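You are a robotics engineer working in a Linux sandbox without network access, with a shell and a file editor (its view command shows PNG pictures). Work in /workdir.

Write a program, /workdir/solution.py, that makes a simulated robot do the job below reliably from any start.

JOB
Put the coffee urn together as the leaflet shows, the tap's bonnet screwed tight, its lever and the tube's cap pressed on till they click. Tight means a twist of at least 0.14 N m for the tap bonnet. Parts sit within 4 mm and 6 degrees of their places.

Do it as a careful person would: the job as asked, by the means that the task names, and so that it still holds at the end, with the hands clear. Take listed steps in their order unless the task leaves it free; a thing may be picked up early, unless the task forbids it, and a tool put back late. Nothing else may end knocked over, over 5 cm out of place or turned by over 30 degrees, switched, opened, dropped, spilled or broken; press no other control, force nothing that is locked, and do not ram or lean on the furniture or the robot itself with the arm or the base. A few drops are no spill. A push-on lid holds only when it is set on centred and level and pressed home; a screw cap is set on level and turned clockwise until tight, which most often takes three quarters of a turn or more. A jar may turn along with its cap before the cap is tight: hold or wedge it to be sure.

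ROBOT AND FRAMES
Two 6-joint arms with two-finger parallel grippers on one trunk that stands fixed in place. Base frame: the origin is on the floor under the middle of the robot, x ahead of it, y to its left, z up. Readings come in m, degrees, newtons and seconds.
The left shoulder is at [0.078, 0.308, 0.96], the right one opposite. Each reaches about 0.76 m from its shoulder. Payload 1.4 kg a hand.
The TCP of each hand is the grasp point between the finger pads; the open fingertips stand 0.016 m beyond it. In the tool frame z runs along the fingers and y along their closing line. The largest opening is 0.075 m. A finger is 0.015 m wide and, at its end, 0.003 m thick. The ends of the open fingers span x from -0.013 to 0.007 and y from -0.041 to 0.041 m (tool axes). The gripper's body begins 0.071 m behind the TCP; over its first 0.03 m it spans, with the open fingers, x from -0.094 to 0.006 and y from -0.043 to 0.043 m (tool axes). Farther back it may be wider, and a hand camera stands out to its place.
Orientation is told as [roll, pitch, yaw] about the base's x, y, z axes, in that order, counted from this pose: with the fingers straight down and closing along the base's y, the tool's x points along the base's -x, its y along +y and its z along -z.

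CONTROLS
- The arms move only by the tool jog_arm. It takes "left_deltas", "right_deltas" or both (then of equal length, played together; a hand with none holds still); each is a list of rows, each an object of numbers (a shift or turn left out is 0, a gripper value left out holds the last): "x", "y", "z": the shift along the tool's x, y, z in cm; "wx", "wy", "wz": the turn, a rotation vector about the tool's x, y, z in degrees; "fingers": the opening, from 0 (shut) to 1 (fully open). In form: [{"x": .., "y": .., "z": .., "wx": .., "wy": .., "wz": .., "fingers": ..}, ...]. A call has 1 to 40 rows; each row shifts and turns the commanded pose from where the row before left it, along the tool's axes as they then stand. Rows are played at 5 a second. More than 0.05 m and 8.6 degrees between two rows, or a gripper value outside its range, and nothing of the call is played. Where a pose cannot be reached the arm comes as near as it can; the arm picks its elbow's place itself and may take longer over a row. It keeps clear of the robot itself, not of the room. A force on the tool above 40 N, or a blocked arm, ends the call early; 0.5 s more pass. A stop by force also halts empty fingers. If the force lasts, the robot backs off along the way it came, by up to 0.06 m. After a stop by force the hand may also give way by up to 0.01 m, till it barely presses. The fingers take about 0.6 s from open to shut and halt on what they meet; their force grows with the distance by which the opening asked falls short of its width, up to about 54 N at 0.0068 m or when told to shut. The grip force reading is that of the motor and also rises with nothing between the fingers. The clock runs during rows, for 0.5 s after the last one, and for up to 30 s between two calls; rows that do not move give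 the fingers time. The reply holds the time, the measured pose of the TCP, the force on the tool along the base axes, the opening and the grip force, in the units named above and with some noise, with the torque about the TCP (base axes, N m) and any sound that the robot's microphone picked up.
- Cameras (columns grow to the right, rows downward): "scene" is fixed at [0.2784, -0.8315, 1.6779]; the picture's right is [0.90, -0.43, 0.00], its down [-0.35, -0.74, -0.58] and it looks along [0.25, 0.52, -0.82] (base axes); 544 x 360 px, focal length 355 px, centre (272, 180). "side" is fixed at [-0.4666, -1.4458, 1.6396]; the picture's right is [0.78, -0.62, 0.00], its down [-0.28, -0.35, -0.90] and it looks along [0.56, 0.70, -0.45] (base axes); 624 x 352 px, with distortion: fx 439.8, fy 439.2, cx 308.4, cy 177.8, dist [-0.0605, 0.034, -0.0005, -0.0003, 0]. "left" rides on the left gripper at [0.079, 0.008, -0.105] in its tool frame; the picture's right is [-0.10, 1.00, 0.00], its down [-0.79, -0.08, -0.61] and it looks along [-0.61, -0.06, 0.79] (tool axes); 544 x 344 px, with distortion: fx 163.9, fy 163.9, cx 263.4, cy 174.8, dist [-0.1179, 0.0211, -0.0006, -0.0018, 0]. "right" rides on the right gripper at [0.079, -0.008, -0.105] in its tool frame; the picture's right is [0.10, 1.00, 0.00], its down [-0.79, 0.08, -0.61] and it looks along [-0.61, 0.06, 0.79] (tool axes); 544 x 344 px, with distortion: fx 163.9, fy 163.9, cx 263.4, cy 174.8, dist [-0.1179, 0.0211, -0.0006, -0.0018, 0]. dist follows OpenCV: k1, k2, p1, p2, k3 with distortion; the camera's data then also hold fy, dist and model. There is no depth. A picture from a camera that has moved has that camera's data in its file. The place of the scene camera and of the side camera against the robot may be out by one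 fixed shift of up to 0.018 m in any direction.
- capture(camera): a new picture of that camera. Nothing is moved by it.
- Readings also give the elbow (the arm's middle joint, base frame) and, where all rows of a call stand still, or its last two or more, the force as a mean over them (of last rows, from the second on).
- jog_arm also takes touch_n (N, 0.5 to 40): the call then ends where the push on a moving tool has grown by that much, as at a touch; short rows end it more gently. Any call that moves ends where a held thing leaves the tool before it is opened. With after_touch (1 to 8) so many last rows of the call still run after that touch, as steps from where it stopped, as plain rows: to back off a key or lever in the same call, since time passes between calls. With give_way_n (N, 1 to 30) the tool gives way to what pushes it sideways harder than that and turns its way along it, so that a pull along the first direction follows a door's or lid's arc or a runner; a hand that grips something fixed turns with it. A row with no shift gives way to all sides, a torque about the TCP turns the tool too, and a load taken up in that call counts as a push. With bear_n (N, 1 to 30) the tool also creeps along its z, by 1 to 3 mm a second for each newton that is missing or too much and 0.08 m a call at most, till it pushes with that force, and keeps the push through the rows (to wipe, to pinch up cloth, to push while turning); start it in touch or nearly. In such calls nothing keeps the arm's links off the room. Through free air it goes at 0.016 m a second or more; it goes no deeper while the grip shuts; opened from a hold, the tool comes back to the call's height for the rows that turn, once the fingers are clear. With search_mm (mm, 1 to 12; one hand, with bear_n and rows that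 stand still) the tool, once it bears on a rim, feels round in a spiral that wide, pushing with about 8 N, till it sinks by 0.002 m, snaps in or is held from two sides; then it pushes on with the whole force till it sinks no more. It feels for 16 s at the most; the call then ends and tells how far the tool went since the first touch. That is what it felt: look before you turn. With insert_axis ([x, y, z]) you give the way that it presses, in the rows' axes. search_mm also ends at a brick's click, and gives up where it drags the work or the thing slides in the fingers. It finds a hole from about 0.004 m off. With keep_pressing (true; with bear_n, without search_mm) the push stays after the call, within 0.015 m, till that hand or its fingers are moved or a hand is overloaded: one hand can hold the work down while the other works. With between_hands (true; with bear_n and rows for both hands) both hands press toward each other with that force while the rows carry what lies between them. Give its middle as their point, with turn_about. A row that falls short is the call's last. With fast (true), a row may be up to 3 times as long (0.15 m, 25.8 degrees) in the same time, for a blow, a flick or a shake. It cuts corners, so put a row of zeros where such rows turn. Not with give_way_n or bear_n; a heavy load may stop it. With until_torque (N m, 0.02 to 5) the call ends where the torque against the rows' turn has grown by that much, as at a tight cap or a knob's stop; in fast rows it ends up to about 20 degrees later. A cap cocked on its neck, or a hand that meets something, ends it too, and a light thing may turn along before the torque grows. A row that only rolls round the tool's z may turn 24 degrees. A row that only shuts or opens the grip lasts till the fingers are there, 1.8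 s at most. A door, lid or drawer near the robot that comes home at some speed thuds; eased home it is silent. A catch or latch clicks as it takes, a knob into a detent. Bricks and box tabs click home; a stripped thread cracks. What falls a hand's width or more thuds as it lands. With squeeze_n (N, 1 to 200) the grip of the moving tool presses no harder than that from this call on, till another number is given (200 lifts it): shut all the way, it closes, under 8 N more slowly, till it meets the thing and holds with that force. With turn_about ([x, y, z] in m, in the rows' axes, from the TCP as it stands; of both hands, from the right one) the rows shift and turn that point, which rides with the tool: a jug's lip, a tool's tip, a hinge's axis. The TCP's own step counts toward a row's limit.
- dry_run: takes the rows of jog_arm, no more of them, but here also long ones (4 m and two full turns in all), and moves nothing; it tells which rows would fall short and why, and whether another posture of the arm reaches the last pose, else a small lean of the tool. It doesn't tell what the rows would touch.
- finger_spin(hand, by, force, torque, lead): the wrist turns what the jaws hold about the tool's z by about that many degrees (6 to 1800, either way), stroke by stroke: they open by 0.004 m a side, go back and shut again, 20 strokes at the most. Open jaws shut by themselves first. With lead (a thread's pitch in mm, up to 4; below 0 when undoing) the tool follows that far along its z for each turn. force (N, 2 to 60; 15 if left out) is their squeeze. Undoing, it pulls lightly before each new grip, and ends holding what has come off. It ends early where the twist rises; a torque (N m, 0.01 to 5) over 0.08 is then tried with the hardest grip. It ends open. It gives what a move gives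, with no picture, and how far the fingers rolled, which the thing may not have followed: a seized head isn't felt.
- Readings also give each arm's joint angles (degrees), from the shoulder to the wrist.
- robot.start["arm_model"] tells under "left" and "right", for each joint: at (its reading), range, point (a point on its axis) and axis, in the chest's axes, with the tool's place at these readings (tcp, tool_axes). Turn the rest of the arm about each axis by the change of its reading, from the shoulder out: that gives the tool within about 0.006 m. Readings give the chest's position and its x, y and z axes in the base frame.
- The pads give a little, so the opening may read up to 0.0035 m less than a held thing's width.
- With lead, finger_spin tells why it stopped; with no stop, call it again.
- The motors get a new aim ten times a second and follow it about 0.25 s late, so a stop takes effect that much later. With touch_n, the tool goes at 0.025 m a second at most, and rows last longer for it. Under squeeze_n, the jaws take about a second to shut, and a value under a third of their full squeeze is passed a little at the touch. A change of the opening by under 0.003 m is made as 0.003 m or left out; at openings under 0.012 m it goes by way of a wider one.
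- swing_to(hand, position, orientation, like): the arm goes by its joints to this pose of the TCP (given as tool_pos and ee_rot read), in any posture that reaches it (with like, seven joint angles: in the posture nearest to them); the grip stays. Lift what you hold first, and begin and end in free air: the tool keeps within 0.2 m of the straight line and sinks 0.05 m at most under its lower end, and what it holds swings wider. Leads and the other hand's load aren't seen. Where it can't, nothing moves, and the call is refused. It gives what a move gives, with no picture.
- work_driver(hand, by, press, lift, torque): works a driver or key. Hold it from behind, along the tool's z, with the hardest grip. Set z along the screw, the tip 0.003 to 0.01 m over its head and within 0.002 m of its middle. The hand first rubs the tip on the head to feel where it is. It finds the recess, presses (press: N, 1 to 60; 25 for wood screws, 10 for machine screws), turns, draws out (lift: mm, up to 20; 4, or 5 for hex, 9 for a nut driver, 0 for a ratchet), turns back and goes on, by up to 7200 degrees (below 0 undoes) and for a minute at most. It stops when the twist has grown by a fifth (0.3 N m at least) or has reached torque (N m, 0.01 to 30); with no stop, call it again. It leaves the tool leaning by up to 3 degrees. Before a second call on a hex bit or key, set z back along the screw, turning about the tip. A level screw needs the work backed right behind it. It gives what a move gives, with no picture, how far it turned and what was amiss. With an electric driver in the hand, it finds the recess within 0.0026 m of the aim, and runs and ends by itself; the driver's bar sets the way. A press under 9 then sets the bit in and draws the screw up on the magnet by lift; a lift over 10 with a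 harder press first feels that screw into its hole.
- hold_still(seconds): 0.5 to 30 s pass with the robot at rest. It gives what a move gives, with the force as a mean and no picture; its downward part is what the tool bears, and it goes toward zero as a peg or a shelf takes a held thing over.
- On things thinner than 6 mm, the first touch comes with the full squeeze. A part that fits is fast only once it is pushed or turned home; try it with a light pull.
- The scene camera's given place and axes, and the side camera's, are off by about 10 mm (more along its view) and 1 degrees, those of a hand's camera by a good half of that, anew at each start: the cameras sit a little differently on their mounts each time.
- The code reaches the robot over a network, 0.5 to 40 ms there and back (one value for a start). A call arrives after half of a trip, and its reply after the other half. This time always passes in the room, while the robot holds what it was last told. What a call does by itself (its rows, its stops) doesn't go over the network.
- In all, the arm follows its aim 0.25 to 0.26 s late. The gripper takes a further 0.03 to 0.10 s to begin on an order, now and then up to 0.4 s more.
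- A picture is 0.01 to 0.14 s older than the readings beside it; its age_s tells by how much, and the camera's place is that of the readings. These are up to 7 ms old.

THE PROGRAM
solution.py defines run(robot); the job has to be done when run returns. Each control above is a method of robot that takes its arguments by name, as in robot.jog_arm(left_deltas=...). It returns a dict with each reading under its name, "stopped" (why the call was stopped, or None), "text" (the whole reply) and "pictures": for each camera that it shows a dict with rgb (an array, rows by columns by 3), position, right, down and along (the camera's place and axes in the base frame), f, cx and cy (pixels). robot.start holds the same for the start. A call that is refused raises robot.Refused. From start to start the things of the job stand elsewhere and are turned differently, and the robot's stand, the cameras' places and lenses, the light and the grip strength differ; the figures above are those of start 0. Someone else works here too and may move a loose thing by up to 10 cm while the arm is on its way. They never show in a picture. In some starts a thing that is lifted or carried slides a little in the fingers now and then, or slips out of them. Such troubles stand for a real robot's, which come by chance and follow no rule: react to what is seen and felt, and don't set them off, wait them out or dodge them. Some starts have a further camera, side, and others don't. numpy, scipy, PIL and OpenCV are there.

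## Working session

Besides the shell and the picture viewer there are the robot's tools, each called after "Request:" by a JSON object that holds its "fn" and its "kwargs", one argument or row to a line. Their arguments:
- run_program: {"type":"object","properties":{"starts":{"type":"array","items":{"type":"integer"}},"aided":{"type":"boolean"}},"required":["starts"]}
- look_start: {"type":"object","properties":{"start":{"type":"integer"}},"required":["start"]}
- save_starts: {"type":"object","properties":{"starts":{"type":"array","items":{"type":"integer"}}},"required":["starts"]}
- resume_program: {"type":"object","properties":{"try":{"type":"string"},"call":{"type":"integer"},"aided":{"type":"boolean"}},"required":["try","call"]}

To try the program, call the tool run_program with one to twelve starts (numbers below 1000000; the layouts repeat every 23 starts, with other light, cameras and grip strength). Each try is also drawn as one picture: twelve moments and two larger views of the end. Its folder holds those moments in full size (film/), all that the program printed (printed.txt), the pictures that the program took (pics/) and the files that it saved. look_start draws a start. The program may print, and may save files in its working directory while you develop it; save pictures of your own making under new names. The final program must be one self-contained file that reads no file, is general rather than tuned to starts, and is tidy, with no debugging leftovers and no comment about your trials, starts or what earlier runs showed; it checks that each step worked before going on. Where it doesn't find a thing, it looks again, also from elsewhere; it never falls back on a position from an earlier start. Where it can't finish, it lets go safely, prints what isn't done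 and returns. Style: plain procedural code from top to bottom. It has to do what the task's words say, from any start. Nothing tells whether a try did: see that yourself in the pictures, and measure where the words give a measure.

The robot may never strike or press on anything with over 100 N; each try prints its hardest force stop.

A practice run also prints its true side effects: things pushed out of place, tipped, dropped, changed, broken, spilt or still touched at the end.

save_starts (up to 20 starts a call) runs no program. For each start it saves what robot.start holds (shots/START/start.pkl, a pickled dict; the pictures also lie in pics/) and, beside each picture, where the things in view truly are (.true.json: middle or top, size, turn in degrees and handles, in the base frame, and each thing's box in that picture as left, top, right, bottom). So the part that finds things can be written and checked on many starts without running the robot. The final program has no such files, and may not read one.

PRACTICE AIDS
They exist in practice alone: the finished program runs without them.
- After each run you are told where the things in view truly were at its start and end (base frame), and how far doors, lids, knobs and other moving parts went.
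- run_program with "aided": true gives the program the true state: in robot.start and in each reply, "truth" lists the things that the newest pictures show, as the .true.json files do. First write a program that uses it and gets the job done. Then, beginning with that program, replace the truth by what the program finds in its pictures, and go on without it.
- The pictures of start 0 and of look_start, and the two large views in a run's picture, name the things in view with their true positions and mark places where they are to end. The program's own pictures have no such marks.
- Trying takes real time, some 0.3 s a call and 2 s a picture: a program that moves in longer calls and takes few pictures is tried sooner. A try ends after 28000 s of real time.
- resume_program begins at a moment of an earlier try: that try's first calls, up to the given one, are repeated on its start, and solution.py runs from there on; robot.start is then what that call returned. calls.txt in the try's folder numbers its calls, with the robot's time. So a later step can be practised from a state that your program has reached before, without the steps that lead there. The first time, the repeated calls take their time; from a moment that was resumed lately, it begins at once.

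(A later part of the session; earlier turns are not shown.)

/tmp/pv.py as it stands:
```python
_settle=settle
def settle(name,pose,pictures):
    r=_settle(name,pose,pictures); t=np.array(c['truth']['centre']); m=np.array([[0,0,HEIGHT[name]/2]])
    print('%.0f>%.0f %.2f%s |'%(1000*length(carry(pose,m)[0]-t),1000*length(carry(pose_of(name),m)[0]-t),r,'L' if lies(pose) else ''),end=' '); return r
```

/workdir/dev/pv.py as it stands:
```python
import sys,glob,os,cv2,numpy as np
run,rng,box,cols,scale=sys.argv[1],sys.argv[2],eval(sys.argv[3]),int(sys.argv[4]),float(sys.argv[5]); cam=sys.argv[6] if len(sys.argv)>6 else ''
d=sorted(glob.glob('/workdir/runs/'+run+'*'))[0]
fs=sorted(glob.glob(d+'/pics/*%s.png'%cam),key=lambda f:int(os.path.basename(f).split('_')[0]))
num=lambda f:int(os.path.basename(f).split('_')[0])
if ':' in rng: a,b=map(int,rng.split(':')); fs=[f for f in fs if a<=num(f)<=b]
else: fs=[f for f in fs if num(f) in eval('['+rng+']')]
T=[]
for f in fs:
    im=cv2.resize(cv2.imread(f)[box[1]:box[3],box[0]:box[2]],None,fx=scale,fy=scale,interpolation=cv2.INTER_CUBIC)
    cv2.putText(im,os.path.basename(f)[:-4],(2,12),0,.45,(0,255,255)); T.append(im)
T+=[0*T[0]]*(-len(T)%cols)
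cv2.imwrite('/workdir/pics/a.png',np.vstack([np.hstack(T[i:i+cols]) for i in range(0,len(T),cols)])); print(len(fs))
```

View /workdir/pics/a.png

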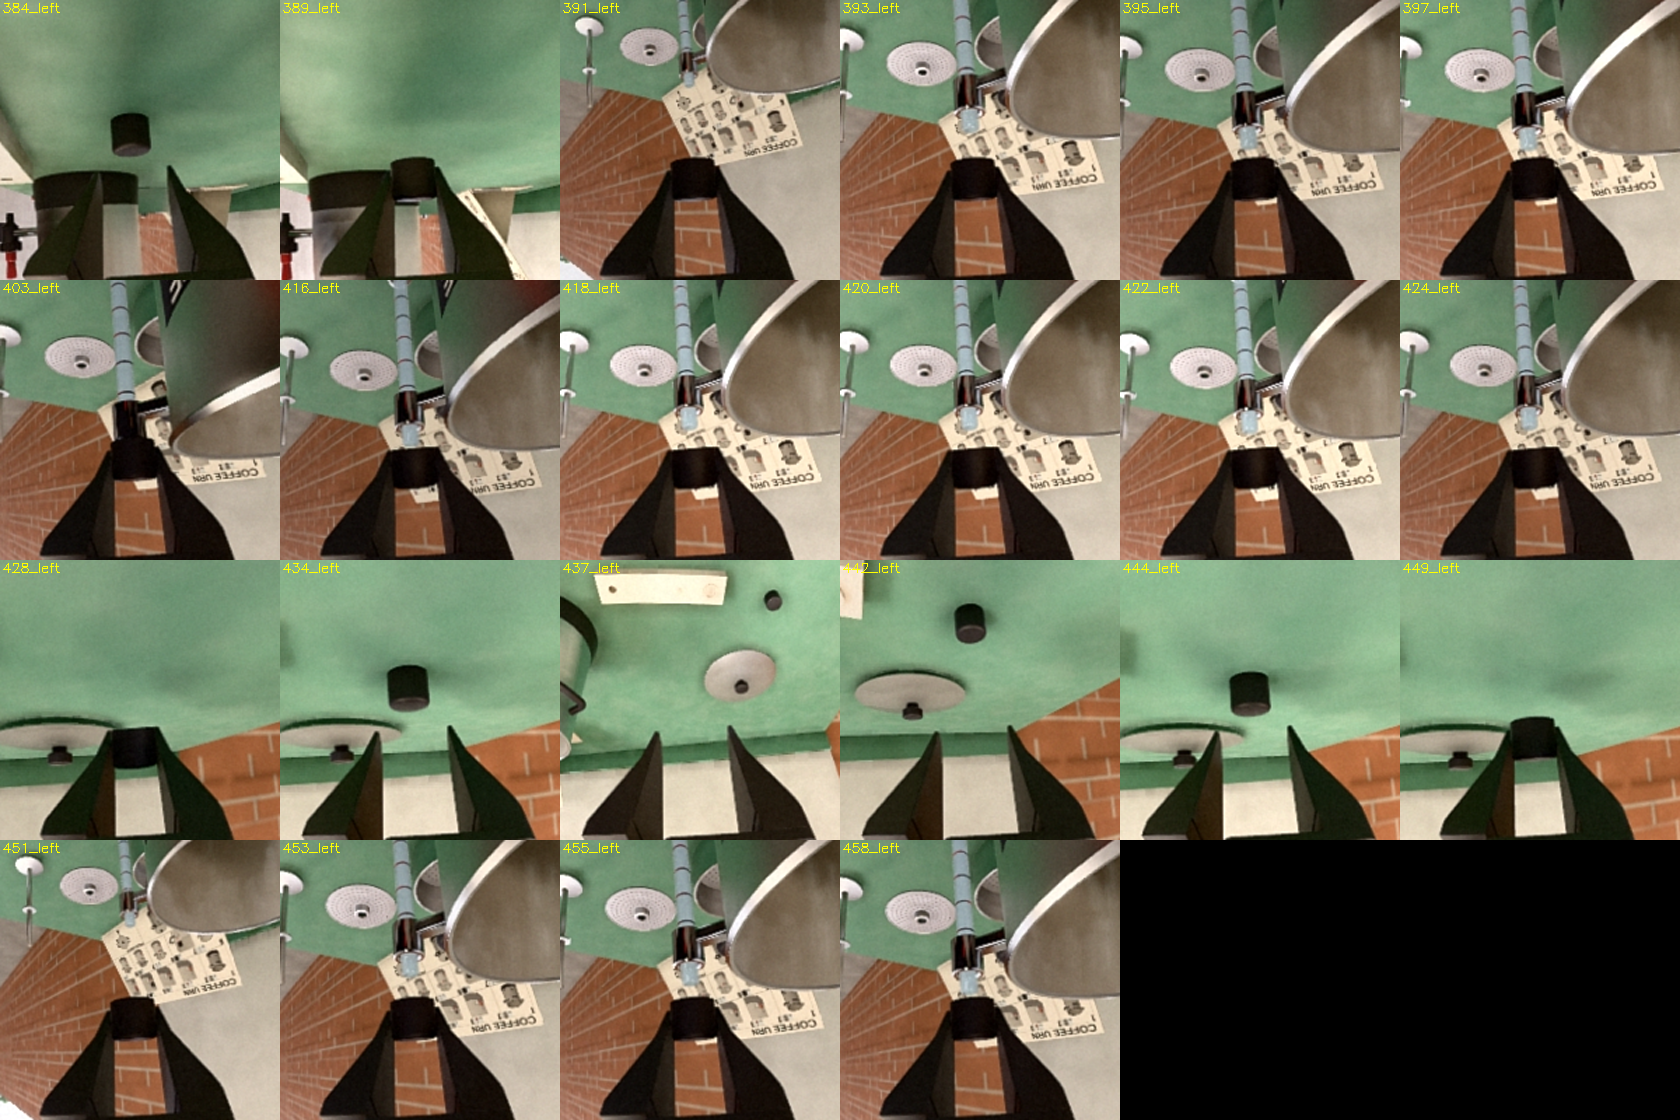

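Request:
{"fn": "run_program", "kwargs": {
  "starts": [189,190,191,192,193,194,195,196,197,198,199]
}}

```text
start 189: the program ran to its end; ended at 740 s after 560 calls; force stops 0; side effects: none; picture: runs/085_start189/film.png
truly, at the start (base frame, m): coffee urn middle [0.665, 0.142, 0.87], turned 178.0 degrees; tap plunger middle [0.343, 0.416, 0.789], turned -86.0 degrees; tap spring middle [0.347, 0.361, 0.77], turned -86.0 degrees; sight tube middle [0.356, 0.247, 0.831], turned -86.0 degrees; pump stem middle [0.419, 0.14, 0.835], turned -131.0 degrees; coffee basket middle [0.597, -0.119, 0.775], turned 180.0 degrees; spreader plate middle [0.532, -0.34, 0.748], turned -81.0 degrees; urn lid middle [0.625, 0.467, 0.764], turned 94.0 degrees; tap bonnet middle [0.43, 0.252, 0.749], turned 78.0 degrees; tap lever middle [0.352, 0.303, 0.788], turned -86.0 degrees; tube cap middle [0.381, 0.0, 0.752], turned 27.0 degrees; tap parts board middle [0.349, 0.331, 0.756], turned -86.0 degrees
truly, at the end (base frame, m): coffee urn middle [0.584, 0.133, 0.87], turned 179.0 degrees; tap plunger middle [0.585, 0.255, 0.845], turned -119.0 degrees; sight tube middle [0.484, 0.162, 0.91], turned -60.0 degrees; pump stem middle [0.582, 0.09, 0.885], turned -121.0 degrees; coffee basket middle [0.582, 0.091, 0.937], turned 149.0 degrees; spreader plate middle [0.583, 0.09, 0.972], turned -36.0 degrees; urn lid middle [0.583, 0.09, 1.015], turned 54.0 degrees; tap bonnet middle [0.585, 0.255, 0.851], turned 131.0 degrees; tap lever middle [0.585, 0.255, 0.887], turned 0.0 degrees; tube cap middle [0.485, 0.162, 0.99], turned 57.0 degrees; tap parts board middle [0.349, 0.331, 0.756], turned -86.0 degrees
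Setback: the spreader plate did not go in
The urn is put together.

start 190: the program ran to its end; ended at 793 s after 557 calls; force stops 0; side effects: none; picture: runs/085_start190/film.png
truly, at the start (base frame, m): coffee urn middle [0.701, -0.04, 0.87], turned -166.0 degrees; tap plunger middle [0.44, 0.278, 0.789], turned -99.0 degrees; tap spring middle [0.432, 0.223, 0.77], turned -99.0 degrees; sight tube middle [0.414, 0.11, 0.831], turned -99.0 degrees; pump stem middle [0.447, -0.232, 0.835], turned -171.0 degrees; coffee basket middle [0.626, -0.325, 0.775], turned -179.0 degrees; spreader plate middle [0.467, -0.529, 0.748], turned 26.0 degrees; urn lid middle [0.666, 0.293, 0.764], turned -86.0 degrees; tap bonnet middle [0.475, -0.133, 0.749], turned -70.0 degrees; tap lever middle [0.423, 0.166, 0.788], turned -99.0 degrees; tube cap middle [0.418, -0.043, 0.752], turned 118.0 degrees; tap parts board middle [0.427, 0.194, 0.756], turned -99.0 degrees
truly, at the end (base frame, m): coffee urn middle [0.554, 0.018, 0.87], turned -171.0 degrees; tap plunger middle [0.535, 0.139, 0.845], turned -109.0 degrees; sight tube middle [0.45, 0.03, 0.91], turned -101.0 degrees; pump stem middle [0.56, -0.025, 0.885], turned -142.0 degrees; coffee basket middle [0.559, -0.025, 0.937], turned -141.0 degrees; spreader plate middle [0.56, -0.025, 0.972], turned 85.0 degrees; urn lid middle [0.559, -0.023, 1.015], turned -124.0 degrees; tap bonnet middle [0.534, 0.139, 0.851], turned -88.0 degrees; tap lever middle [0.535, 0.139, 0.887], turned 10.0 degrees; tube cap middle [0.451, 0.03, 0.99], turned 126.0 degrees
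The urn is put together.

start 191: the program ran to its end; ended at 723 s after 499 calls; force stops 0; side effects: none; picture: runs/085_start191/film.png
truly, at the start (base frame, m): coffee urn middle [0.607, 0.006, 0.87], turned -87.0 degrees; tap plunger middle [0.405, 0.434, 0.789], turned -73.0 degrees; tap spring middle [0.421, 0.381, 0.77], turned -73.0 degrees; sight tube middle [0.454, 0.271, 0.831], turned -73.0 degrees; pump stem middle [0.516, -0.211, 0.835], turned 54.0 degrees; coffee basket middle [0.701, -0.264, 0.775], turned 140.0 degrees; spreader plate middle [0.556, -0.468, 0.748], turned 170.0 degrees; urn lid middle [0.63, 0.411, 0.764], turned -125.0 degrees; tap bonnet middle [0.534, 0.202, 0.749], turned 54.0 degrees; tap lever middle [0.438, 0.326, 0.788], turned -73.0 degrees; tube cap middle [0.399, 0.066, 0.752], turned -163.0 degrees; tap parts board middle [0.43, 0.352, 0.756], turned -73.0 degrees
truly, at the end (base frame, m): coffee urn middle [0.5, -0.006, 0.87], turned -80.0 degrees; tap plunger middle [0.379, -0.027, 0.845], turned -150.0 degrees; sight tube middle [0.49, -0.108, 0.91], turned -110.0 degrees; pump stem middle [0.541, 0.0, 0.885], turned 74.0 degrees; coffee basket middle [0.541, 0.0, 0.937], turned 170.0 degrees; spreader plate middle [0.542, 0.001, 0.972], turned -145.0 degrees; urn lid middle [0.541, 0.002, 1.015], turned -165.0 degrees; tap bonnet middle [0.38, -0.027, 0.851], turned 60.0 degrees; tap lever middle [0.379, -0.027, 0.887], turned -80.0 degrees; tube cap middle [0.49, -0.108, 0.99], turned -132.0 degrees; tap parts board middle [0.43, 0.352, 0.756], turned -73.0 degrees
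Setback: the spreader plate is not where it was
The urn is put together.

start 192: the program ran to its end; ended at 713 s after 536 calls; force stops 0; side effects: none; picture: runs/085_start192/film.png
truly, at the start (base frame, m): coffee urn middle [0.627, 0.124, 0.87], turned -177.0 degrees; tap plunger middle [0.36, 0.349, 0.789], turned -96.0 degrees; tap spring middle [0.354, 0.295, 0.77], turned -96.0 degrees; sight tube middle [0.341, 0.18, 0.831], turned -96.0 degrees; pump stem middle [0.487, -0.181, 0.835], turned 147.0 degrees; coffee basket middle [0.655, -0.182, 0.775], turned 114.0 degrees; spreader plate middle [0.461, -0.361, 0.748], turned 154.0 degrees; urn lid middle [0.606, 0.44, 0.764], turned 52.0 degrees; tap bonnet middle [0.43, 0.358, 0.749], turned 92.0 degrees; tap lever middle [0.348, 0.237, 0.788], turned -96.0 degrees; tube cap middle [0.404, 0.088, 0.752], turned -82.0 degrees; tap parts board middle [0.351, 0.265, 0.756], turned -96.0 degrees
truly, at the end (base frame, m): coffee urn middle [0.522, 0.061, 0.87], turned -146.0 degrees; tap plunger middle [0.453, 0.163, 0.845], turned -166.0 degrees; sight tube middle [0.424, 0.029, 0.91], turned -116.0 degrees; pump stem middle [0.545, 0.026, 0.885], turned 168.0 degrees; coffee basket middle [0.544, 0.026, 0.937], turned 169.0 degrees; spreader plate middle [0.545, 0.026, 0.972], turned -161.0 degrees; urn lid middle [0.546, 0.027, 1.015], turned 5.0 degrees; tap bonnet middle [0.453, 0.162, 0.851], turned 36.0 degrees; tap lever middle [0.453, 0.163, 0.887], turned 32.0 degrees; tube cap middle [0.424, 0.029, 0.99], turned -79.0 degrees; tap parts board middle [0.351, 0.265, 0.756], turned -96.0 degrees
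The urn is put together.

start 193: the program ran to its end; ended at 756 s after 528 calls; force stops 0; side effects: none; picture: runs/085_start193/film.png
truly, at the start (base frame, m): coffee urn middle [0.644, -0.012, 0.87], turned -15.0 degrees; tap plunger middle [0.453, 0.37, 0.789], turned -110.0 degrees; tap spring middle [0.434, 0.318, 0.77], turned -110.0 degrees; sight tube middle [0.395, 0.21, 0.831], turned -110.0 degrees; pump stem middle [0.336, -0.242, 0.835], turned 37.0 degrees; coffee basket middle [0.648, -0.383, 0.775], turned -74.0 degrees; spreader plate middle [0.414, -0.503, 0.748], turned -67.0 degrees; urn lid middle [0.712, 0.324, 0.764], turned -103.0 degrees; tap bonnet middle [0.431, -0.114, 0.749], turned 150.0 degrees; tap lever middle [0.414, 0.263, 0.788], turned -110.0 degrees; tube cap middle [0.49, -0.232, 0.752], turned 117.0 degrees; tap parts board middle [0.424, 0.29, 0.756], turned -110.0 degrees
truly, at the end (base frame, m): coffee urn middle [0.475, 0.03, 0.87], turned -47.0 degrees; tap plunger middle [0.386, -0.053, 0.845], turned -168.0 degrees; sight tube middle [0.524, -0.061, 0.91], turned -116.0 degrees; pump stem middle [0.506, 0.06, 0.885], turned 70.0 degrees; coffee basket middle [0.505, 0.06, 0.937], turned -21.0 degrees; spreader plate middle [0.506, 0.06, 0.972], turned 6.0 degrees; urn lid middle [0.506, 0.06, 1.015], turned -116.0 degrees; tap bonnet middle [0.386, -0.054, 0.851], turned 121.0 degrees; tap lever middle [0.386, -0.053, 0.887], turned -46.0 degrees; tube cap middle [0.523, -0.061, 0.99], turned 119.0 degrees; tap parts board middle [0.424, 0.29, 0.756], turned -110.0 degrees
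Setback: the urn lid is not where it was
The urn is put together.

start 194: the program ran to its end; ended at 726 s after 520 calls; force stops 0; side effects: none; picture: runs/085_start194/film.png
truly, at the start (base frame, m): coffee urn middle [0.662, -0.1, 0.87], turned -94.0 degrees; tap plunger middle [0.461, 0.192, 0.789], turned -90.0 degrees; tap spring middle [0.461, 0.137, 0.77], turned -90.0 degrees; sight tube middle [0.462, 0.022, 0.831], turned -90.0 degrees; pump stem middle [0.394, -0.271, 0.835], turned 127.0 degrees; coffee basket middle [0.571, -0.327, 0.775], turned 2.0 degrees; spreader plate middle [0.496, -0.535, 0.748], turned 176.0 degrees; urn lid middle [0.723, 0.232, 0.764], turned -112.0 degrees; tap bonnet middle [0.492, 0.301, 0.749], turned -42.0 degrees; tap lever middle [0.462, 0.079, 0.788], turned -90.0 degrees; tube cap middle [0.41, -0.129, 0.752], turned -64.0 degrees; tap parts board middle [0.462, 0.107, 0.756], turned -90.0 degrees
truly, at the end (base frame, m): coffee urn middle [0.483, -0.124, 0.87], turned -78.0 degrees; tap plunger middle [0.363, -0.148, 0.845], turned -129.0 degrees; sight tube middle [0.475, -0.227, 0.91], turned -59.0 degrees; pump stem middle [0.524, -0.116, 0.885], turned 151.0 degrees; coffee basket middle [0.525, -0.116, 0.937], turned 23.0 degrees; spreader plate middle [0.525, -0.116, 0.972], turned -132.0 degrees; urn lid middle [0.524, -0.114, 1.015], turned -140.0 degrees; tap bonnet middle [0.363, -0.148, 0.851], turned -72.0 degrees; tap lever middle [0.363, -0.148, 0.887], turned -78.0 degrees; tube cap middle [0.475, -0.227, 0.99], turned -83.0 degrees
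The urn is put together.

start 195: the program ran to its end; ended at 785 s after 525 calls; force stops 0; side effects: none; picture: runs/085_start195/film.png
truly, at the start (base frame, m): coffee urn middle [0.664, -0.117, 0.87], turned -91.0 degrees; tap plunger middle [0.408, 0.284, 0.789], turned -55.0 degrees; tap spring middle [0.439, 0.239, 0.77], turned -55.0 degrees; sight tube middle [0.505, 0.145, 0.831], turned -55.0 degrees; pump stem middle [0.433, -0.268, 0.835], turned 22.0 degrees; coffee basket middle [0.676, -0.358, 0.775], turned -76.0 degrees; spreader plate middle [0.53, -0.596, 0.748], turned -168.0 degrees; urn lid middle [0.782, 0.186, 0.764], turned 118.0 degrees; tap bonnet middle [0.457, -0.077, 0.749], turned -73.0 degrees; tap lever middle [0.473, 0.191, 0.788], turned -55.0 degrees; tube cap middle [0.525, -0.451, 0.752], turned 10.0 degrees; tap parts board middle [0.456, 0.214, 0.756], turned -55.0 degrees
truly, at the end (base frame, m): coffee urn middle [0.514, -0.052, 0.87], turned -108.0 degrees; tap plunger middle [0.397, -0.015, 0.845], turned -77.0 degrees; sight tube middle [0.457, -0.139, 0.91], turned -70.0 degrees; pump stem middle [0.555, -0.065, 0.885], turned 21.0 degrees; coffee basket middle [0.555, -0.064, 0.937], turned -54.0 degrees; spreader plate middle [0.555, -0.065, 0.972], turned -123.0 degrees; urn lid middle [0.554, -0.065, 1.015], turned 90.0 degrees; tap bonnet middle [0.398, -0.015, 0.851], turned -65.0 degrees; tap lever middle [0.397, -0.015, 0.887], turned -107.0 degrees; tube cap middle [0.457, -0.138, 0.99], turned 52.0 degrees
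Setback: the left arm was stopped: stopped in row 19 (right hand): the held thing left the tool; the commanded pose is now the measured one
Setback: the pump stem has slipped out of the right hand
The urn is put together.

start 196: the program ran to its end; ended at 745 s after 527 calls; force stops 0; side effects: none; picture: runs/085_start196/film.png
truly, at the start (base frame, m): coffee urn middle [0.709, 0.136, 0.87], turned -48.0 degrees; tap plunger middle [0.445, 0.339, 0.789], turned -82.0 degrees; tap spring middle [0.453, 0.285, 0.77], turned -82.0 degrees; sight tube middle [0.468, 0.171, 0.831], turned -82.0 degrees; pump stem middle [0.481, -0.019, 0.835], turned -73.0 degrees; coffee basket middle [0.693, -0.202, 0.775], turned -100.0 degrees; spreader plate middle [0.516, -0.301, 0.748], turned -161.0 degrees; urn lid middle [0.715, 0.537, 0.764], turned -178.0 degrees; tap bonnet middle [0.484, 0.498, 0.749], turned 107.0 degrees; tap lever middle [0.46, 0.227, 0.788], turned -82.0 degrees; tube cap middle [0.463, -0.148, 0.752], turned -161.0 degrees; tap parts board middle [0.457, 0.255, 0.756], turned -82.0 degrees
truly, at the end (base frame, m): coffee urn middle [0.505, -0.009, 0.87], turned -54.0 degrees; tap plunger middle [0.406, -0.081, 0.845], turned -132.0 degrees; sight tube middle [0.541, -0.106, 0.91], turned -64.0 degrees; pump stem middle [0.539, 0.015, 0.885], turned -77.0 degrees; coffee basket middle [0.539, 0.015, 0.937], turned -74.0 degrees; spreader plate middle [0.54, 0.015, 0.972], turned -125.0 degrees; urn lid middle [0.539, 0.016, 1.015], turned 128.0 degrees; tap bonnet middle [0.406, -0.081, 0.851], turned 34.0 degrees; tap lever middle [0.406, -0.081, 0.887], turned -55.0 degrees; tube cap middle [0.541, -0.106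, 0.99], turned 127.0 degrees
The urn is put together.

start 197: the program ran to its end; ended at 813 s after 566 calls; force stops 0; side effects: none; picture: runs/085_start197/film.png
truly, at the start (base frame, m): coffee urn middle [0.56, 0.549, 0.87], turned 145.0 degrees; tap plunger middle [0.076, 0.565, 0.789], turned -51.0 degrees; tap spring middle [0.11, 0.522, 0.77], turned -51.0 degrees; sight tube middle [0.183, 0.433, 0.831], turned -51.0 degrees; pump stem middle [0.368, 0.362, 0.835], turned 57.0 degrees; coffee basket middle [0.51, 0.196, 0.775], turned 129.0 degrees; spreader plate middle [0.684, 0.025, 0.748], turned 2.0 degrees; urn lid middle [0.344, 0.779, 0.764], turned 51.0 degrees; tap bonnet middle [0.185, 0.558, 0.749], turned -162.0 degrees; tap lever middle [0.147, 0.477, 0.788], turned -51.0 degrees; tube cap middle [0.259, 0.484, 0.752], turned -171.0 degrees; tap parts board middle [0.129, 0.499, 0.756], turned -51.0 degrees
truly, at the end (base frame, m): coffee urn middle [0.486, 0.499, 0.87], turned -152.0 degrees; sight tube middle [0.384, 0.477, 0.91], turned -132.0 degrees; pump stem middle [0.505, 0.46, 0.885], turned 75.0 degrees; coffee basket middle [0.505, 0.461, 0.937], turned 167.0 degrees; spreader plate middle [0.506, 0.461, 0.972], turned 50.0 degrees; urn lid middle [0.506, 0.461, 1.015], turned 19.0 degrees; tap bonnet middle [0.428, 0.607, 0.851], turned 79.0 degrees; tap lever middle [0.428, 0.607, 0.887], turned -152.0 degrees; tube cap middle [0.385, 0.477, 0.99], turned 117.0 degrees; tap parts board middle [0.129, 0.499, 0.756], turned -51.0 degrees
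The urn is put together.

start 198: the program ran to its end; ended at 857 s after 592 calls; force stops 0; side effects: none; picture: runs/085_start198/film.png
truly, at the start (base frame, m): coffee urn middle [0.745, 0.12, 0.87], turned 10.0 degrees; tap plunger middle [0.482, 0.38, 0.789], turned -90.0 degrees; tap spring middle [0.482, 0.325, 0.77], turned -90.0 degrees; sight tube middle [0.483, 0.21, 0.831], turned -90.0 degrees; pump stem middle [0.477, -0.176, 0.835], turned -147.0 degrees; coffee basket middle [0.676, -0.229, 0.775], turned -71.0 degrees; spreader plate middle [0.452, -0.347, 0.748], turned -86.0 degrees; urn lid middle [0.738, 0.436, 0.764], turned -30.0 degrees; tap bonnet middle [0.451, 0.107, 0.749], turned 116.0 degrees; tap lever middle [0.483, 0.267, 0.788], turned -90.0 degrees; tube cap middle [0.421, 0.032, 0.752], turned -72.0 degrees; tap parts board middle [0.482, 0.295, 0.756], turned -90.0 degrees
truly, at the end (base frame, m): coffee urn middle [0.468, -0.046, 0.87], turned -71.0 degrees; tap plunger middle [0.353, -0.087, 0.845], turned -155.0 degrees; sight tube middle [0.473, -0.149, 0.91], turned -120.0 degrees; pump stem middle [0.507, -0.031, 0.885], turned -138.0 degrees; coffee basket middle [0.507, -0.031, 0.937], turned -52.0 degrees; spreader plate middle [0.508, -0.03, 0.972], turned -46.0 degrees; urn lid middle [0.508, -0.031, 1.015], turned -71.0 degrees; tap bonnet middle [0.352, -0.086, 0.851], turned 78.0 degrees; tap lever middle [0.353, -0.086, 0.887], turned -72.0 degrees; tube cap middle [0.474, -0.149, 0.99], turned -33.0 degrees
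The urn is put together.

start 199: the program ran to its end; ended at 957 s after 665 calls; force stops 0; side effects: none; picture: runs/085_start199/film.png
truly, at the start (base frame, m): coffee urn middle [0.702, -0.042, 0.87], turned 92.0 degrees; tap plunger middle [0.45, 0.307, 0.789], turned -59.0 degrees; tap spring middle [0.478, 0.26, 0.77], turned -59.0 degrees; sight tube middle [0.537, 0.161, 0.831], turned -59.0 degrees; pump stem middle [0.475, -0.316, 0.835], turned 147.0 degrees; coffee basket middle [0.693, -0.329, 0.775], turned 67.0 degrees; spreader plate middle [0.55, -0.522, 0.748], turned 93.0 degrees; urn lid middle [0.749, 0.234, 0.764], turned 107.0 degrees; tap bonnet middle [0.491, -0.118, 0.749], turned 111.0 degrees; tap lever middle [0.508, 0.21, 0.788], turned -59.0 degrees; tube cap middle [0.5, -0.04, 0.752], turned -57.0 degrees; tap parts board middle [0.493, 0.234, 0.756], turned -59.0 degrees
truly, at the end (base frame, m): coffee urn middle [0.509, -0.035, 0.87], turned -138.0 degrees; tap plunger middle [0.427, 0.056, 0.845], turned -96.0 degrees; sight tube middle [0.415, -0.081, 0.91], turned -88.0 degrees; pump stem middle [0.537, -0.068, 0.885], turned -171.0 degrees; coffee basket middle [0.537, -0.068, 0.937], turned 109.0 degrees; spreader plate middle [0.538, -0.068, 0.972], turned 145.0 degrees; urn lid middle [0.536, -0.065, 1.015], turned 79.0 degrees; tap bonnet middle [0.427, 0.056, 0.851], turned 107.0 degrees; tap lever middle [0.427, 0.056, 0.887], turned -137.0 degrees; tube cap middle [0.416, -0.081, 0.99], turned -25.0 degrees
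The urn is put together.
```

```bash
cd /workdir && md5sum solution.py dev/cand_084.py runs/085_start199/solution.py runs/084_start177/solution.py; grep -nE "open\(|truth|pickle|imwrite|/workdir" solution.py | head; python3 - <<'E'
import numpy as np
# start: urn yaw, lever xy, tube xy, stem xy, lid xy (mm) from the run replies
D={177:(-75,385,-105,501,-176,544,-61,543,-61),178:(169,564,94,448,20,531,-68,530,-67),179:(-76,338,3,453,-71,498,42,499,43),
180:(-178,558,108,462,11,563,-58,565,-57),181:(-59,418,-113,549,-150,559,-29,559,-29),182:(-111,383,-20,434,-147,536,-81,537,-80),
183:(-88,373,-71,471,-167,538,-65,537,-65),184:(-104,374,-70,441,-190,533,-111,533,-111),185:(167,568,182,451,112,531,20,530,21),
186:(-75,322,-42,440,-114,481,0,482,1),187:(-73,398,-58,517,-126,555,-9,554,-8),188:(-176,458,280,364,180,468,115,470,116),
189:(179,585,255,484,162,582,90,583,90),190:(-171,535,139,450,30,560,-25,559,-23),191:(-80,379,-27,490,-108,541,0,541,2),
192:(-146,453,163,424,29,545,26,546,27),193:(-47,386,-53,524,-61,506,60,506,60),194:(-78,363,-148,475,-227,524,-116,524,-114),
195:(-108,397,-15,457,-139,555,-65,554,-65),196:(-54,406,-81,541,-106,539,15,539,16),197:(-152,428,607,384,477,505,460,506,461),
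198:(-71,353,-86,473,-149,507,-31,508,-31),199:(-138,427,56,415,-81,537,-68,536,-65)}
M=np.array([165,70.5+100j,0])
for s,v in D.items():
    p=np.array(v[1::2])+1j*np.array(v[2::2]); a=p[:3]
    r=((a-a.mean())*np.conj(M-M.mean())).sum(); r/=abs(r); c=a.mean()-r*M.mean()
    print(s,'lid %.1f'%abs(p[3]-c),'others %.1f'%abs(a-c-r*M).max(),end=' | ')
E
echo; awk '$2>560' runs/085_start189/calls.txt | awk '{printf "%s:%s%s ", $1, int($2), substr($4,1,1)}' | cut -c1-1400; echo; ls runs/085_start189/pics/*.png | sed 's/.*\///; s/.png//' | sort -n | tail -75 | tr '\n' ' '
```

```text
bfeec36e0a96a2bf09af9156dd9e48dc  solution.py
bfeec36e0a96a2bf09af9156dd9e48dc  dev/cand_084.py
bfeec36e0a96a2bf09af9156dd9e48dc  runs/085_start199/solution.py
bfeec36e0a96a2bf09af9156dd9e48dc  runs/084_start177/solution.py
177 lid 0.8 others 0.9 | 178 lid 2.0 others 0.8 | 179 lid 1.2 others 0.6 | 180 lid 1.9 others 0.9 | 181 lid 0.4 others 0.8 | 182 lid 1.0 others 0.6 | 183 lid 0.9 others 0.3 | 184 lid 0.7 others 0.7 | 185 lid 1.5 others 1.1 | 186 lid 0.7 others 0.8 | 187 lid 1.8 others 0.5 | 188 lid 2.2 others 0.3 | 189 lid 0.7 others 0.5 | 190 lid 1.8 others 0.5 | 191 lid 0.9 others 1.5 | 192 lid 0.9 others 0.8 | 193 lid 0.2 others 0.4 | 194 lid 1.6 others 0.6 | 195 lid 0.6 others 0.4 | 196 lid 0.3 others 0.8 | 197 lid 1.2 others 0.6 | 198 lid 0.6 others 1.3 | 199 lid 2.8 others 0.5 | 
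399:561j 400:561c 401:567j 402:568j 403:572j 404:572c 405:572c 406:572c 407:574j 408:574c 409:574c 410:575j 411:575c 412:575c 413:576j 414:577j 415:579j 416:580j 417:581j 418:583j 419:583c 420:583c 421:586j 422:586c 423:586c 424:587j 425:588j 426:588c 427:592j 428:595j 429:595c 430:595c 431:598j 432:599j 433:601j 434:601c 435:603j 436:603c 437:604j 438:605j 439:607j 440:608j 441:608c 442:614j 443:615j 444:615c 445:616c 446:617j 447:617c 448:617c 449:618j 450:618c 451:619c 452:620j 453:621j 454:622j 455:624j 456:625j 457:625c 458:625c 459:627j 460:627c 461:627c 462:629j 463:629c 464:629c 465:630j 466:630c 467:630c 468:631j 469:631c 470:632c 471:633j 472:633c 473:633c 474:634j 475:635j 476:641j 477:641c 478:643j 479:644j 480:645j 481:646j 482:646c 483:649j 484:652j 485:652c 486:652c 487:655j 488:655j 489:658j 490:658c 491:660j 492:660c 493:661j 494:662j 495:663j 496:665j 497:665c 498:671j 499:673j 500:674j 501:677j 502:677c 503:677c 504:678c 505:679j 506:679c 507:679c 508:681j 509:681c 510:681c 511:682j 512:683j 513:684j 514:686j 515:687j 516:687c 517:687c 518:688j 519:690j 520:690c 521:692j 522:696j 523:696c 524:696c 525:699j 526:699j 527:702j 528:702c 529:704j 530:704c 531:705j 532:706j 533:708j 534:709j 535:709c 536:714j 537:716j 538:720j 539:720c 540:720c 541:720c 542:721j 543:721c 544:722c 545:723j 546:723c 547:723c 548:724j 549:725j 550:727j 551:728j 552:729j 553:729c 554:7

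421_right 424_left 427_left 428_right 432_left 434_left 439_left 444_right 445_left 446_right 448_left 449_right 451_left 452_right 459_left 460_right 462_left 463_right 466_left 469_left 470_right 475_right 477_right 482_right 485_right 486_left 488_right 489_left 491_right 492_left 498_right 499_left 501_right 502_left 504_right 505_left 508_right 509_left 511_right 512_left 514_right 515_left 519_right 524_right 527_left 528_right 532_right 534_right 540_right 545_left 546_right 547_left 549_right 550_left 552_right 553_left 559_right 560_left 563_right 566_left 567_right 572_left 574_left 579_left 583_right 584_left 585_right 587_left 588_right 590_left 591_right 597_left 598_right 601_left 602_right 
```

```bash
cd /workdir && python3 - <<'E'
import cv2,glob,numpy as np
T=[]
for d in sorted(glob.glob('runs/08[45]_start*')):
    im=cv2.imread(d+'/film.png')[600:1000,18:622]
    im=cv2.resize(im,None,fx=.72,fy=.72,interpolation=cv2.INTER_AREA); cv2.putText(im,d[-3:],(4,20),0,.7,(0,0,255),2); T.append(im)
T+=[0*T[0]]*(-len(T)%4)
cv2.imwrite('pics/ends_085.png',np.vstack([np.hstack(T[i:i+4]) for i in range(0,len(T),4)]))
E
```

```text
(no output)
```

View /workdir/pics/ends_085.png

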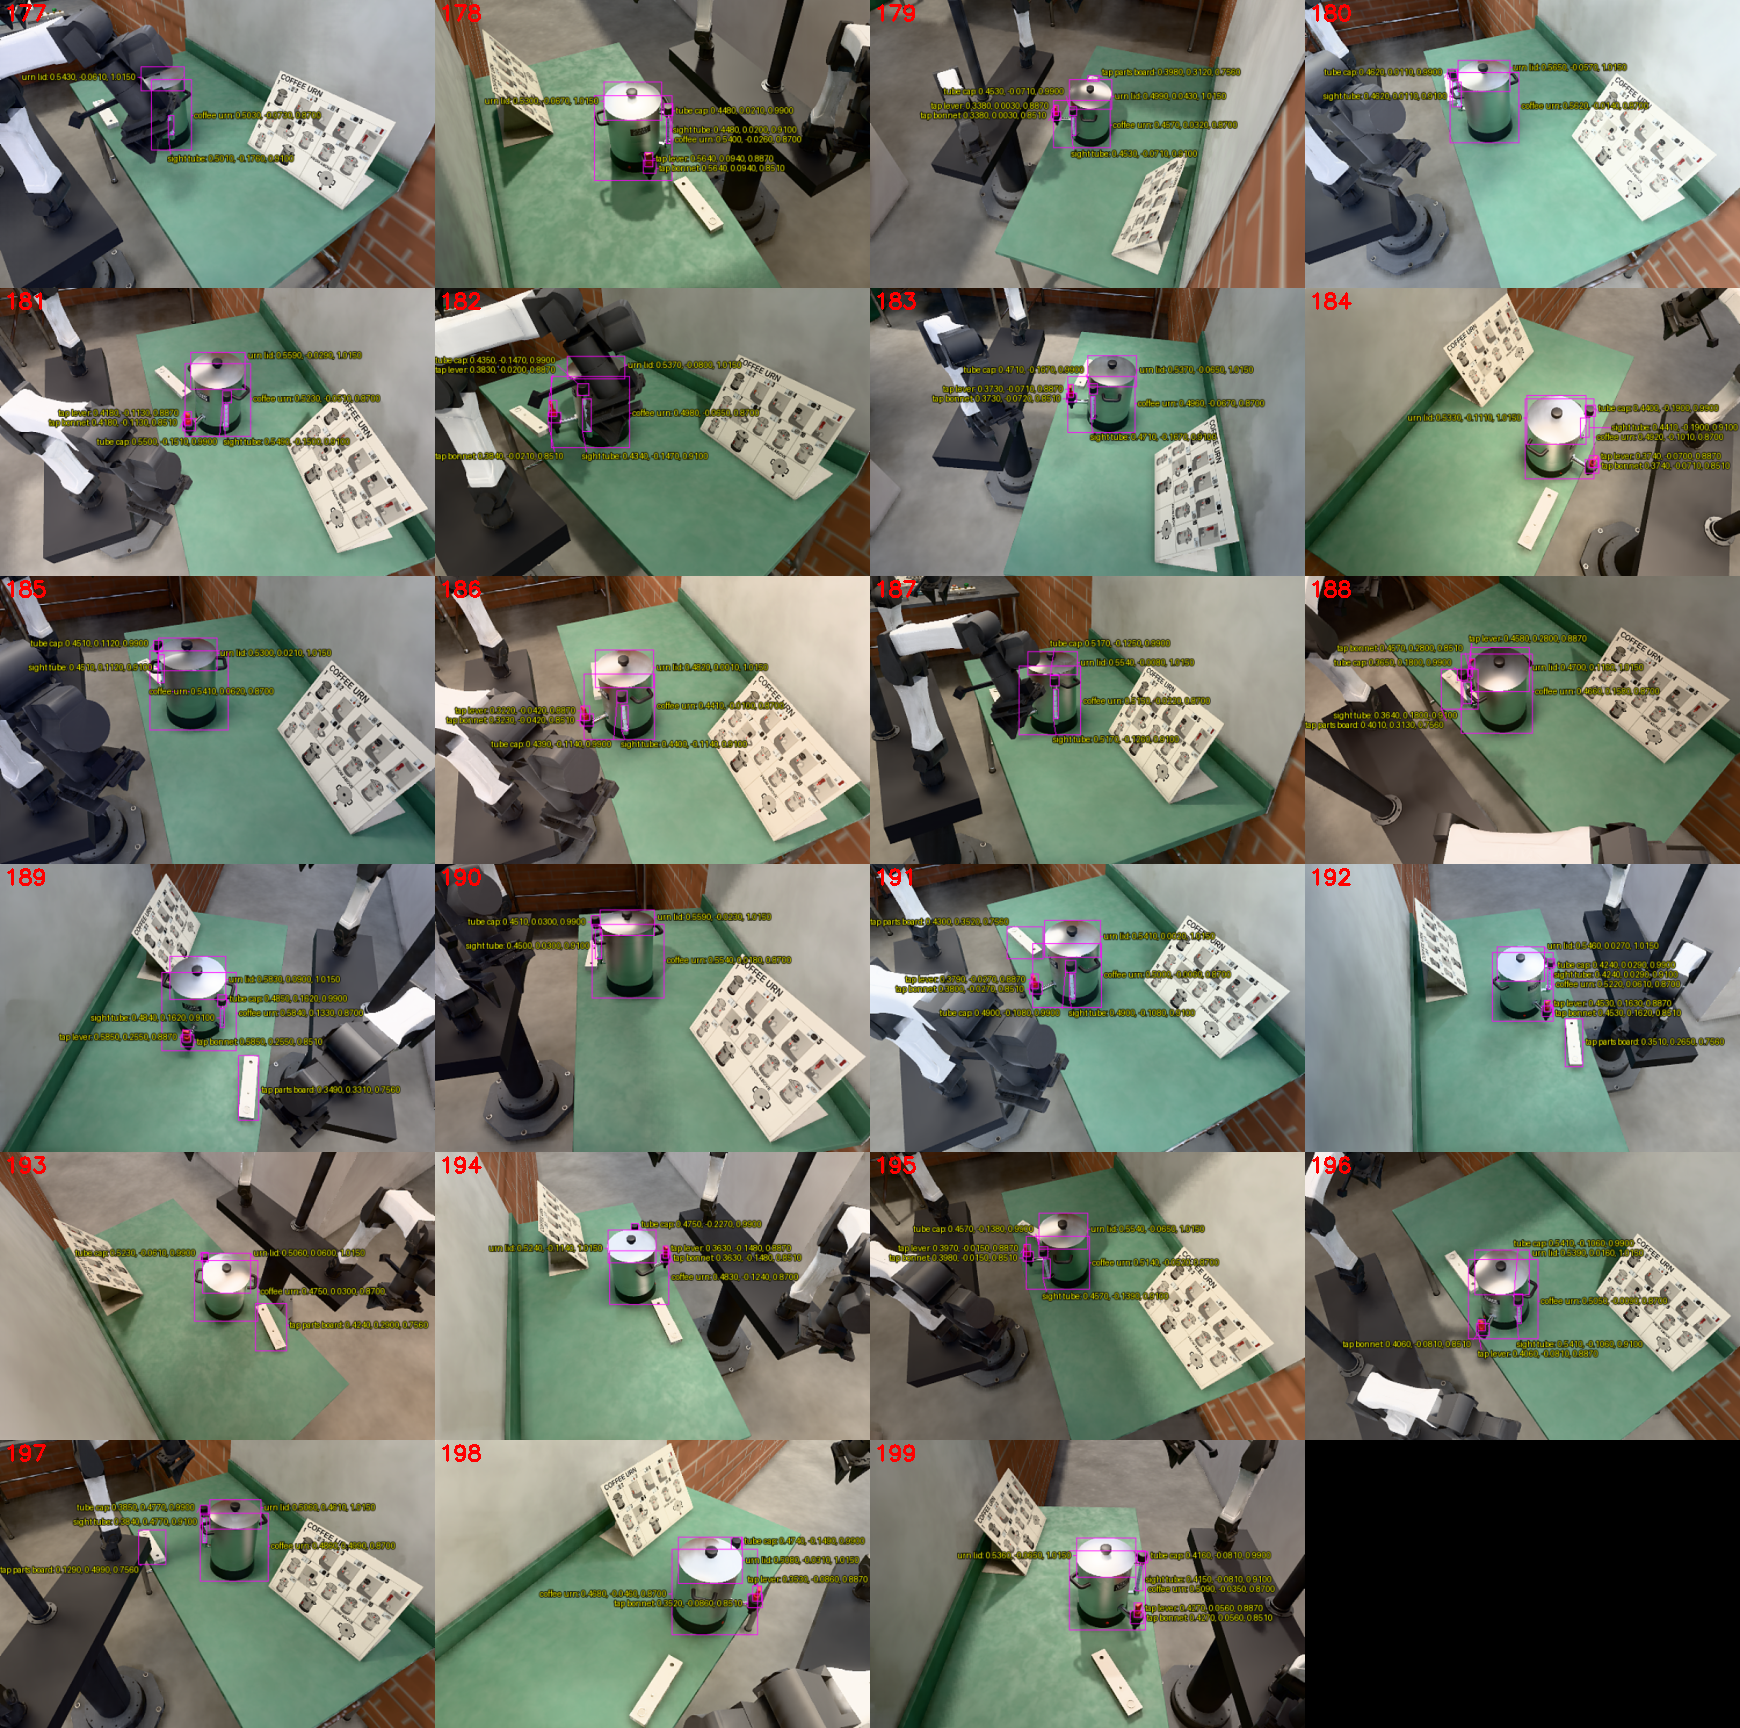

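```bash
cd /workdir && python3 - <<'E'
import cv2,glob,os,numpy as np
T=[]
for d in sorted(glob.glob('runs/08[45]_start*')):
    if d[-3:] in ('177','181','184','185','186','187'): continue
    fs=sorted(glob.glob(d+'/pics/*.png'),key=lambda f:int(os.path.basename(f).split('_')[0])); fs=[f for f in fs if not os.path.basename(f).startswith('000')]
    cs=[int(l.split()[0]) for l in open(d+'/calls.txt') if 'capture' in l]
    k=int(np.argmax(np.diff(cs)))
    j=max(i for i in range(k-30,k-9) if cs[i+1]-cs[i]==6 and cs[i-1]-cs[i-2]==2 and cs[i-2]-cs[i-3]==2)
    for f in (fs[j-1],fs[j],fs[j+1]):
        im=cv2.resize(cv2.imread(f)[95:195,225:310],None,fx=2.2,fy=2.2,interpolation=cv2.INTER_CUBIC)
        im=(255*(im/255)**0.6).astype(np.uint8); cv2.putText(im,d[-3:],(2,14),0,.5,(0,0,255),1); T.append(im)
T+=[0*T[0]]*(-len(T)%9)
cv2.imwrite('pics/springs_085.png',np.vstack([np.hstack(T[i:i+9]) for i in range(0,len(T),9)]))
E
python3 dev/pv.py 085_start189 "482:563" "(130,30,410,250)" 6 1.05 right; cat runs/085_start189/printed.txt
```

```text
21
Setback: the spreader plate did not go in
The urn is put together.
```

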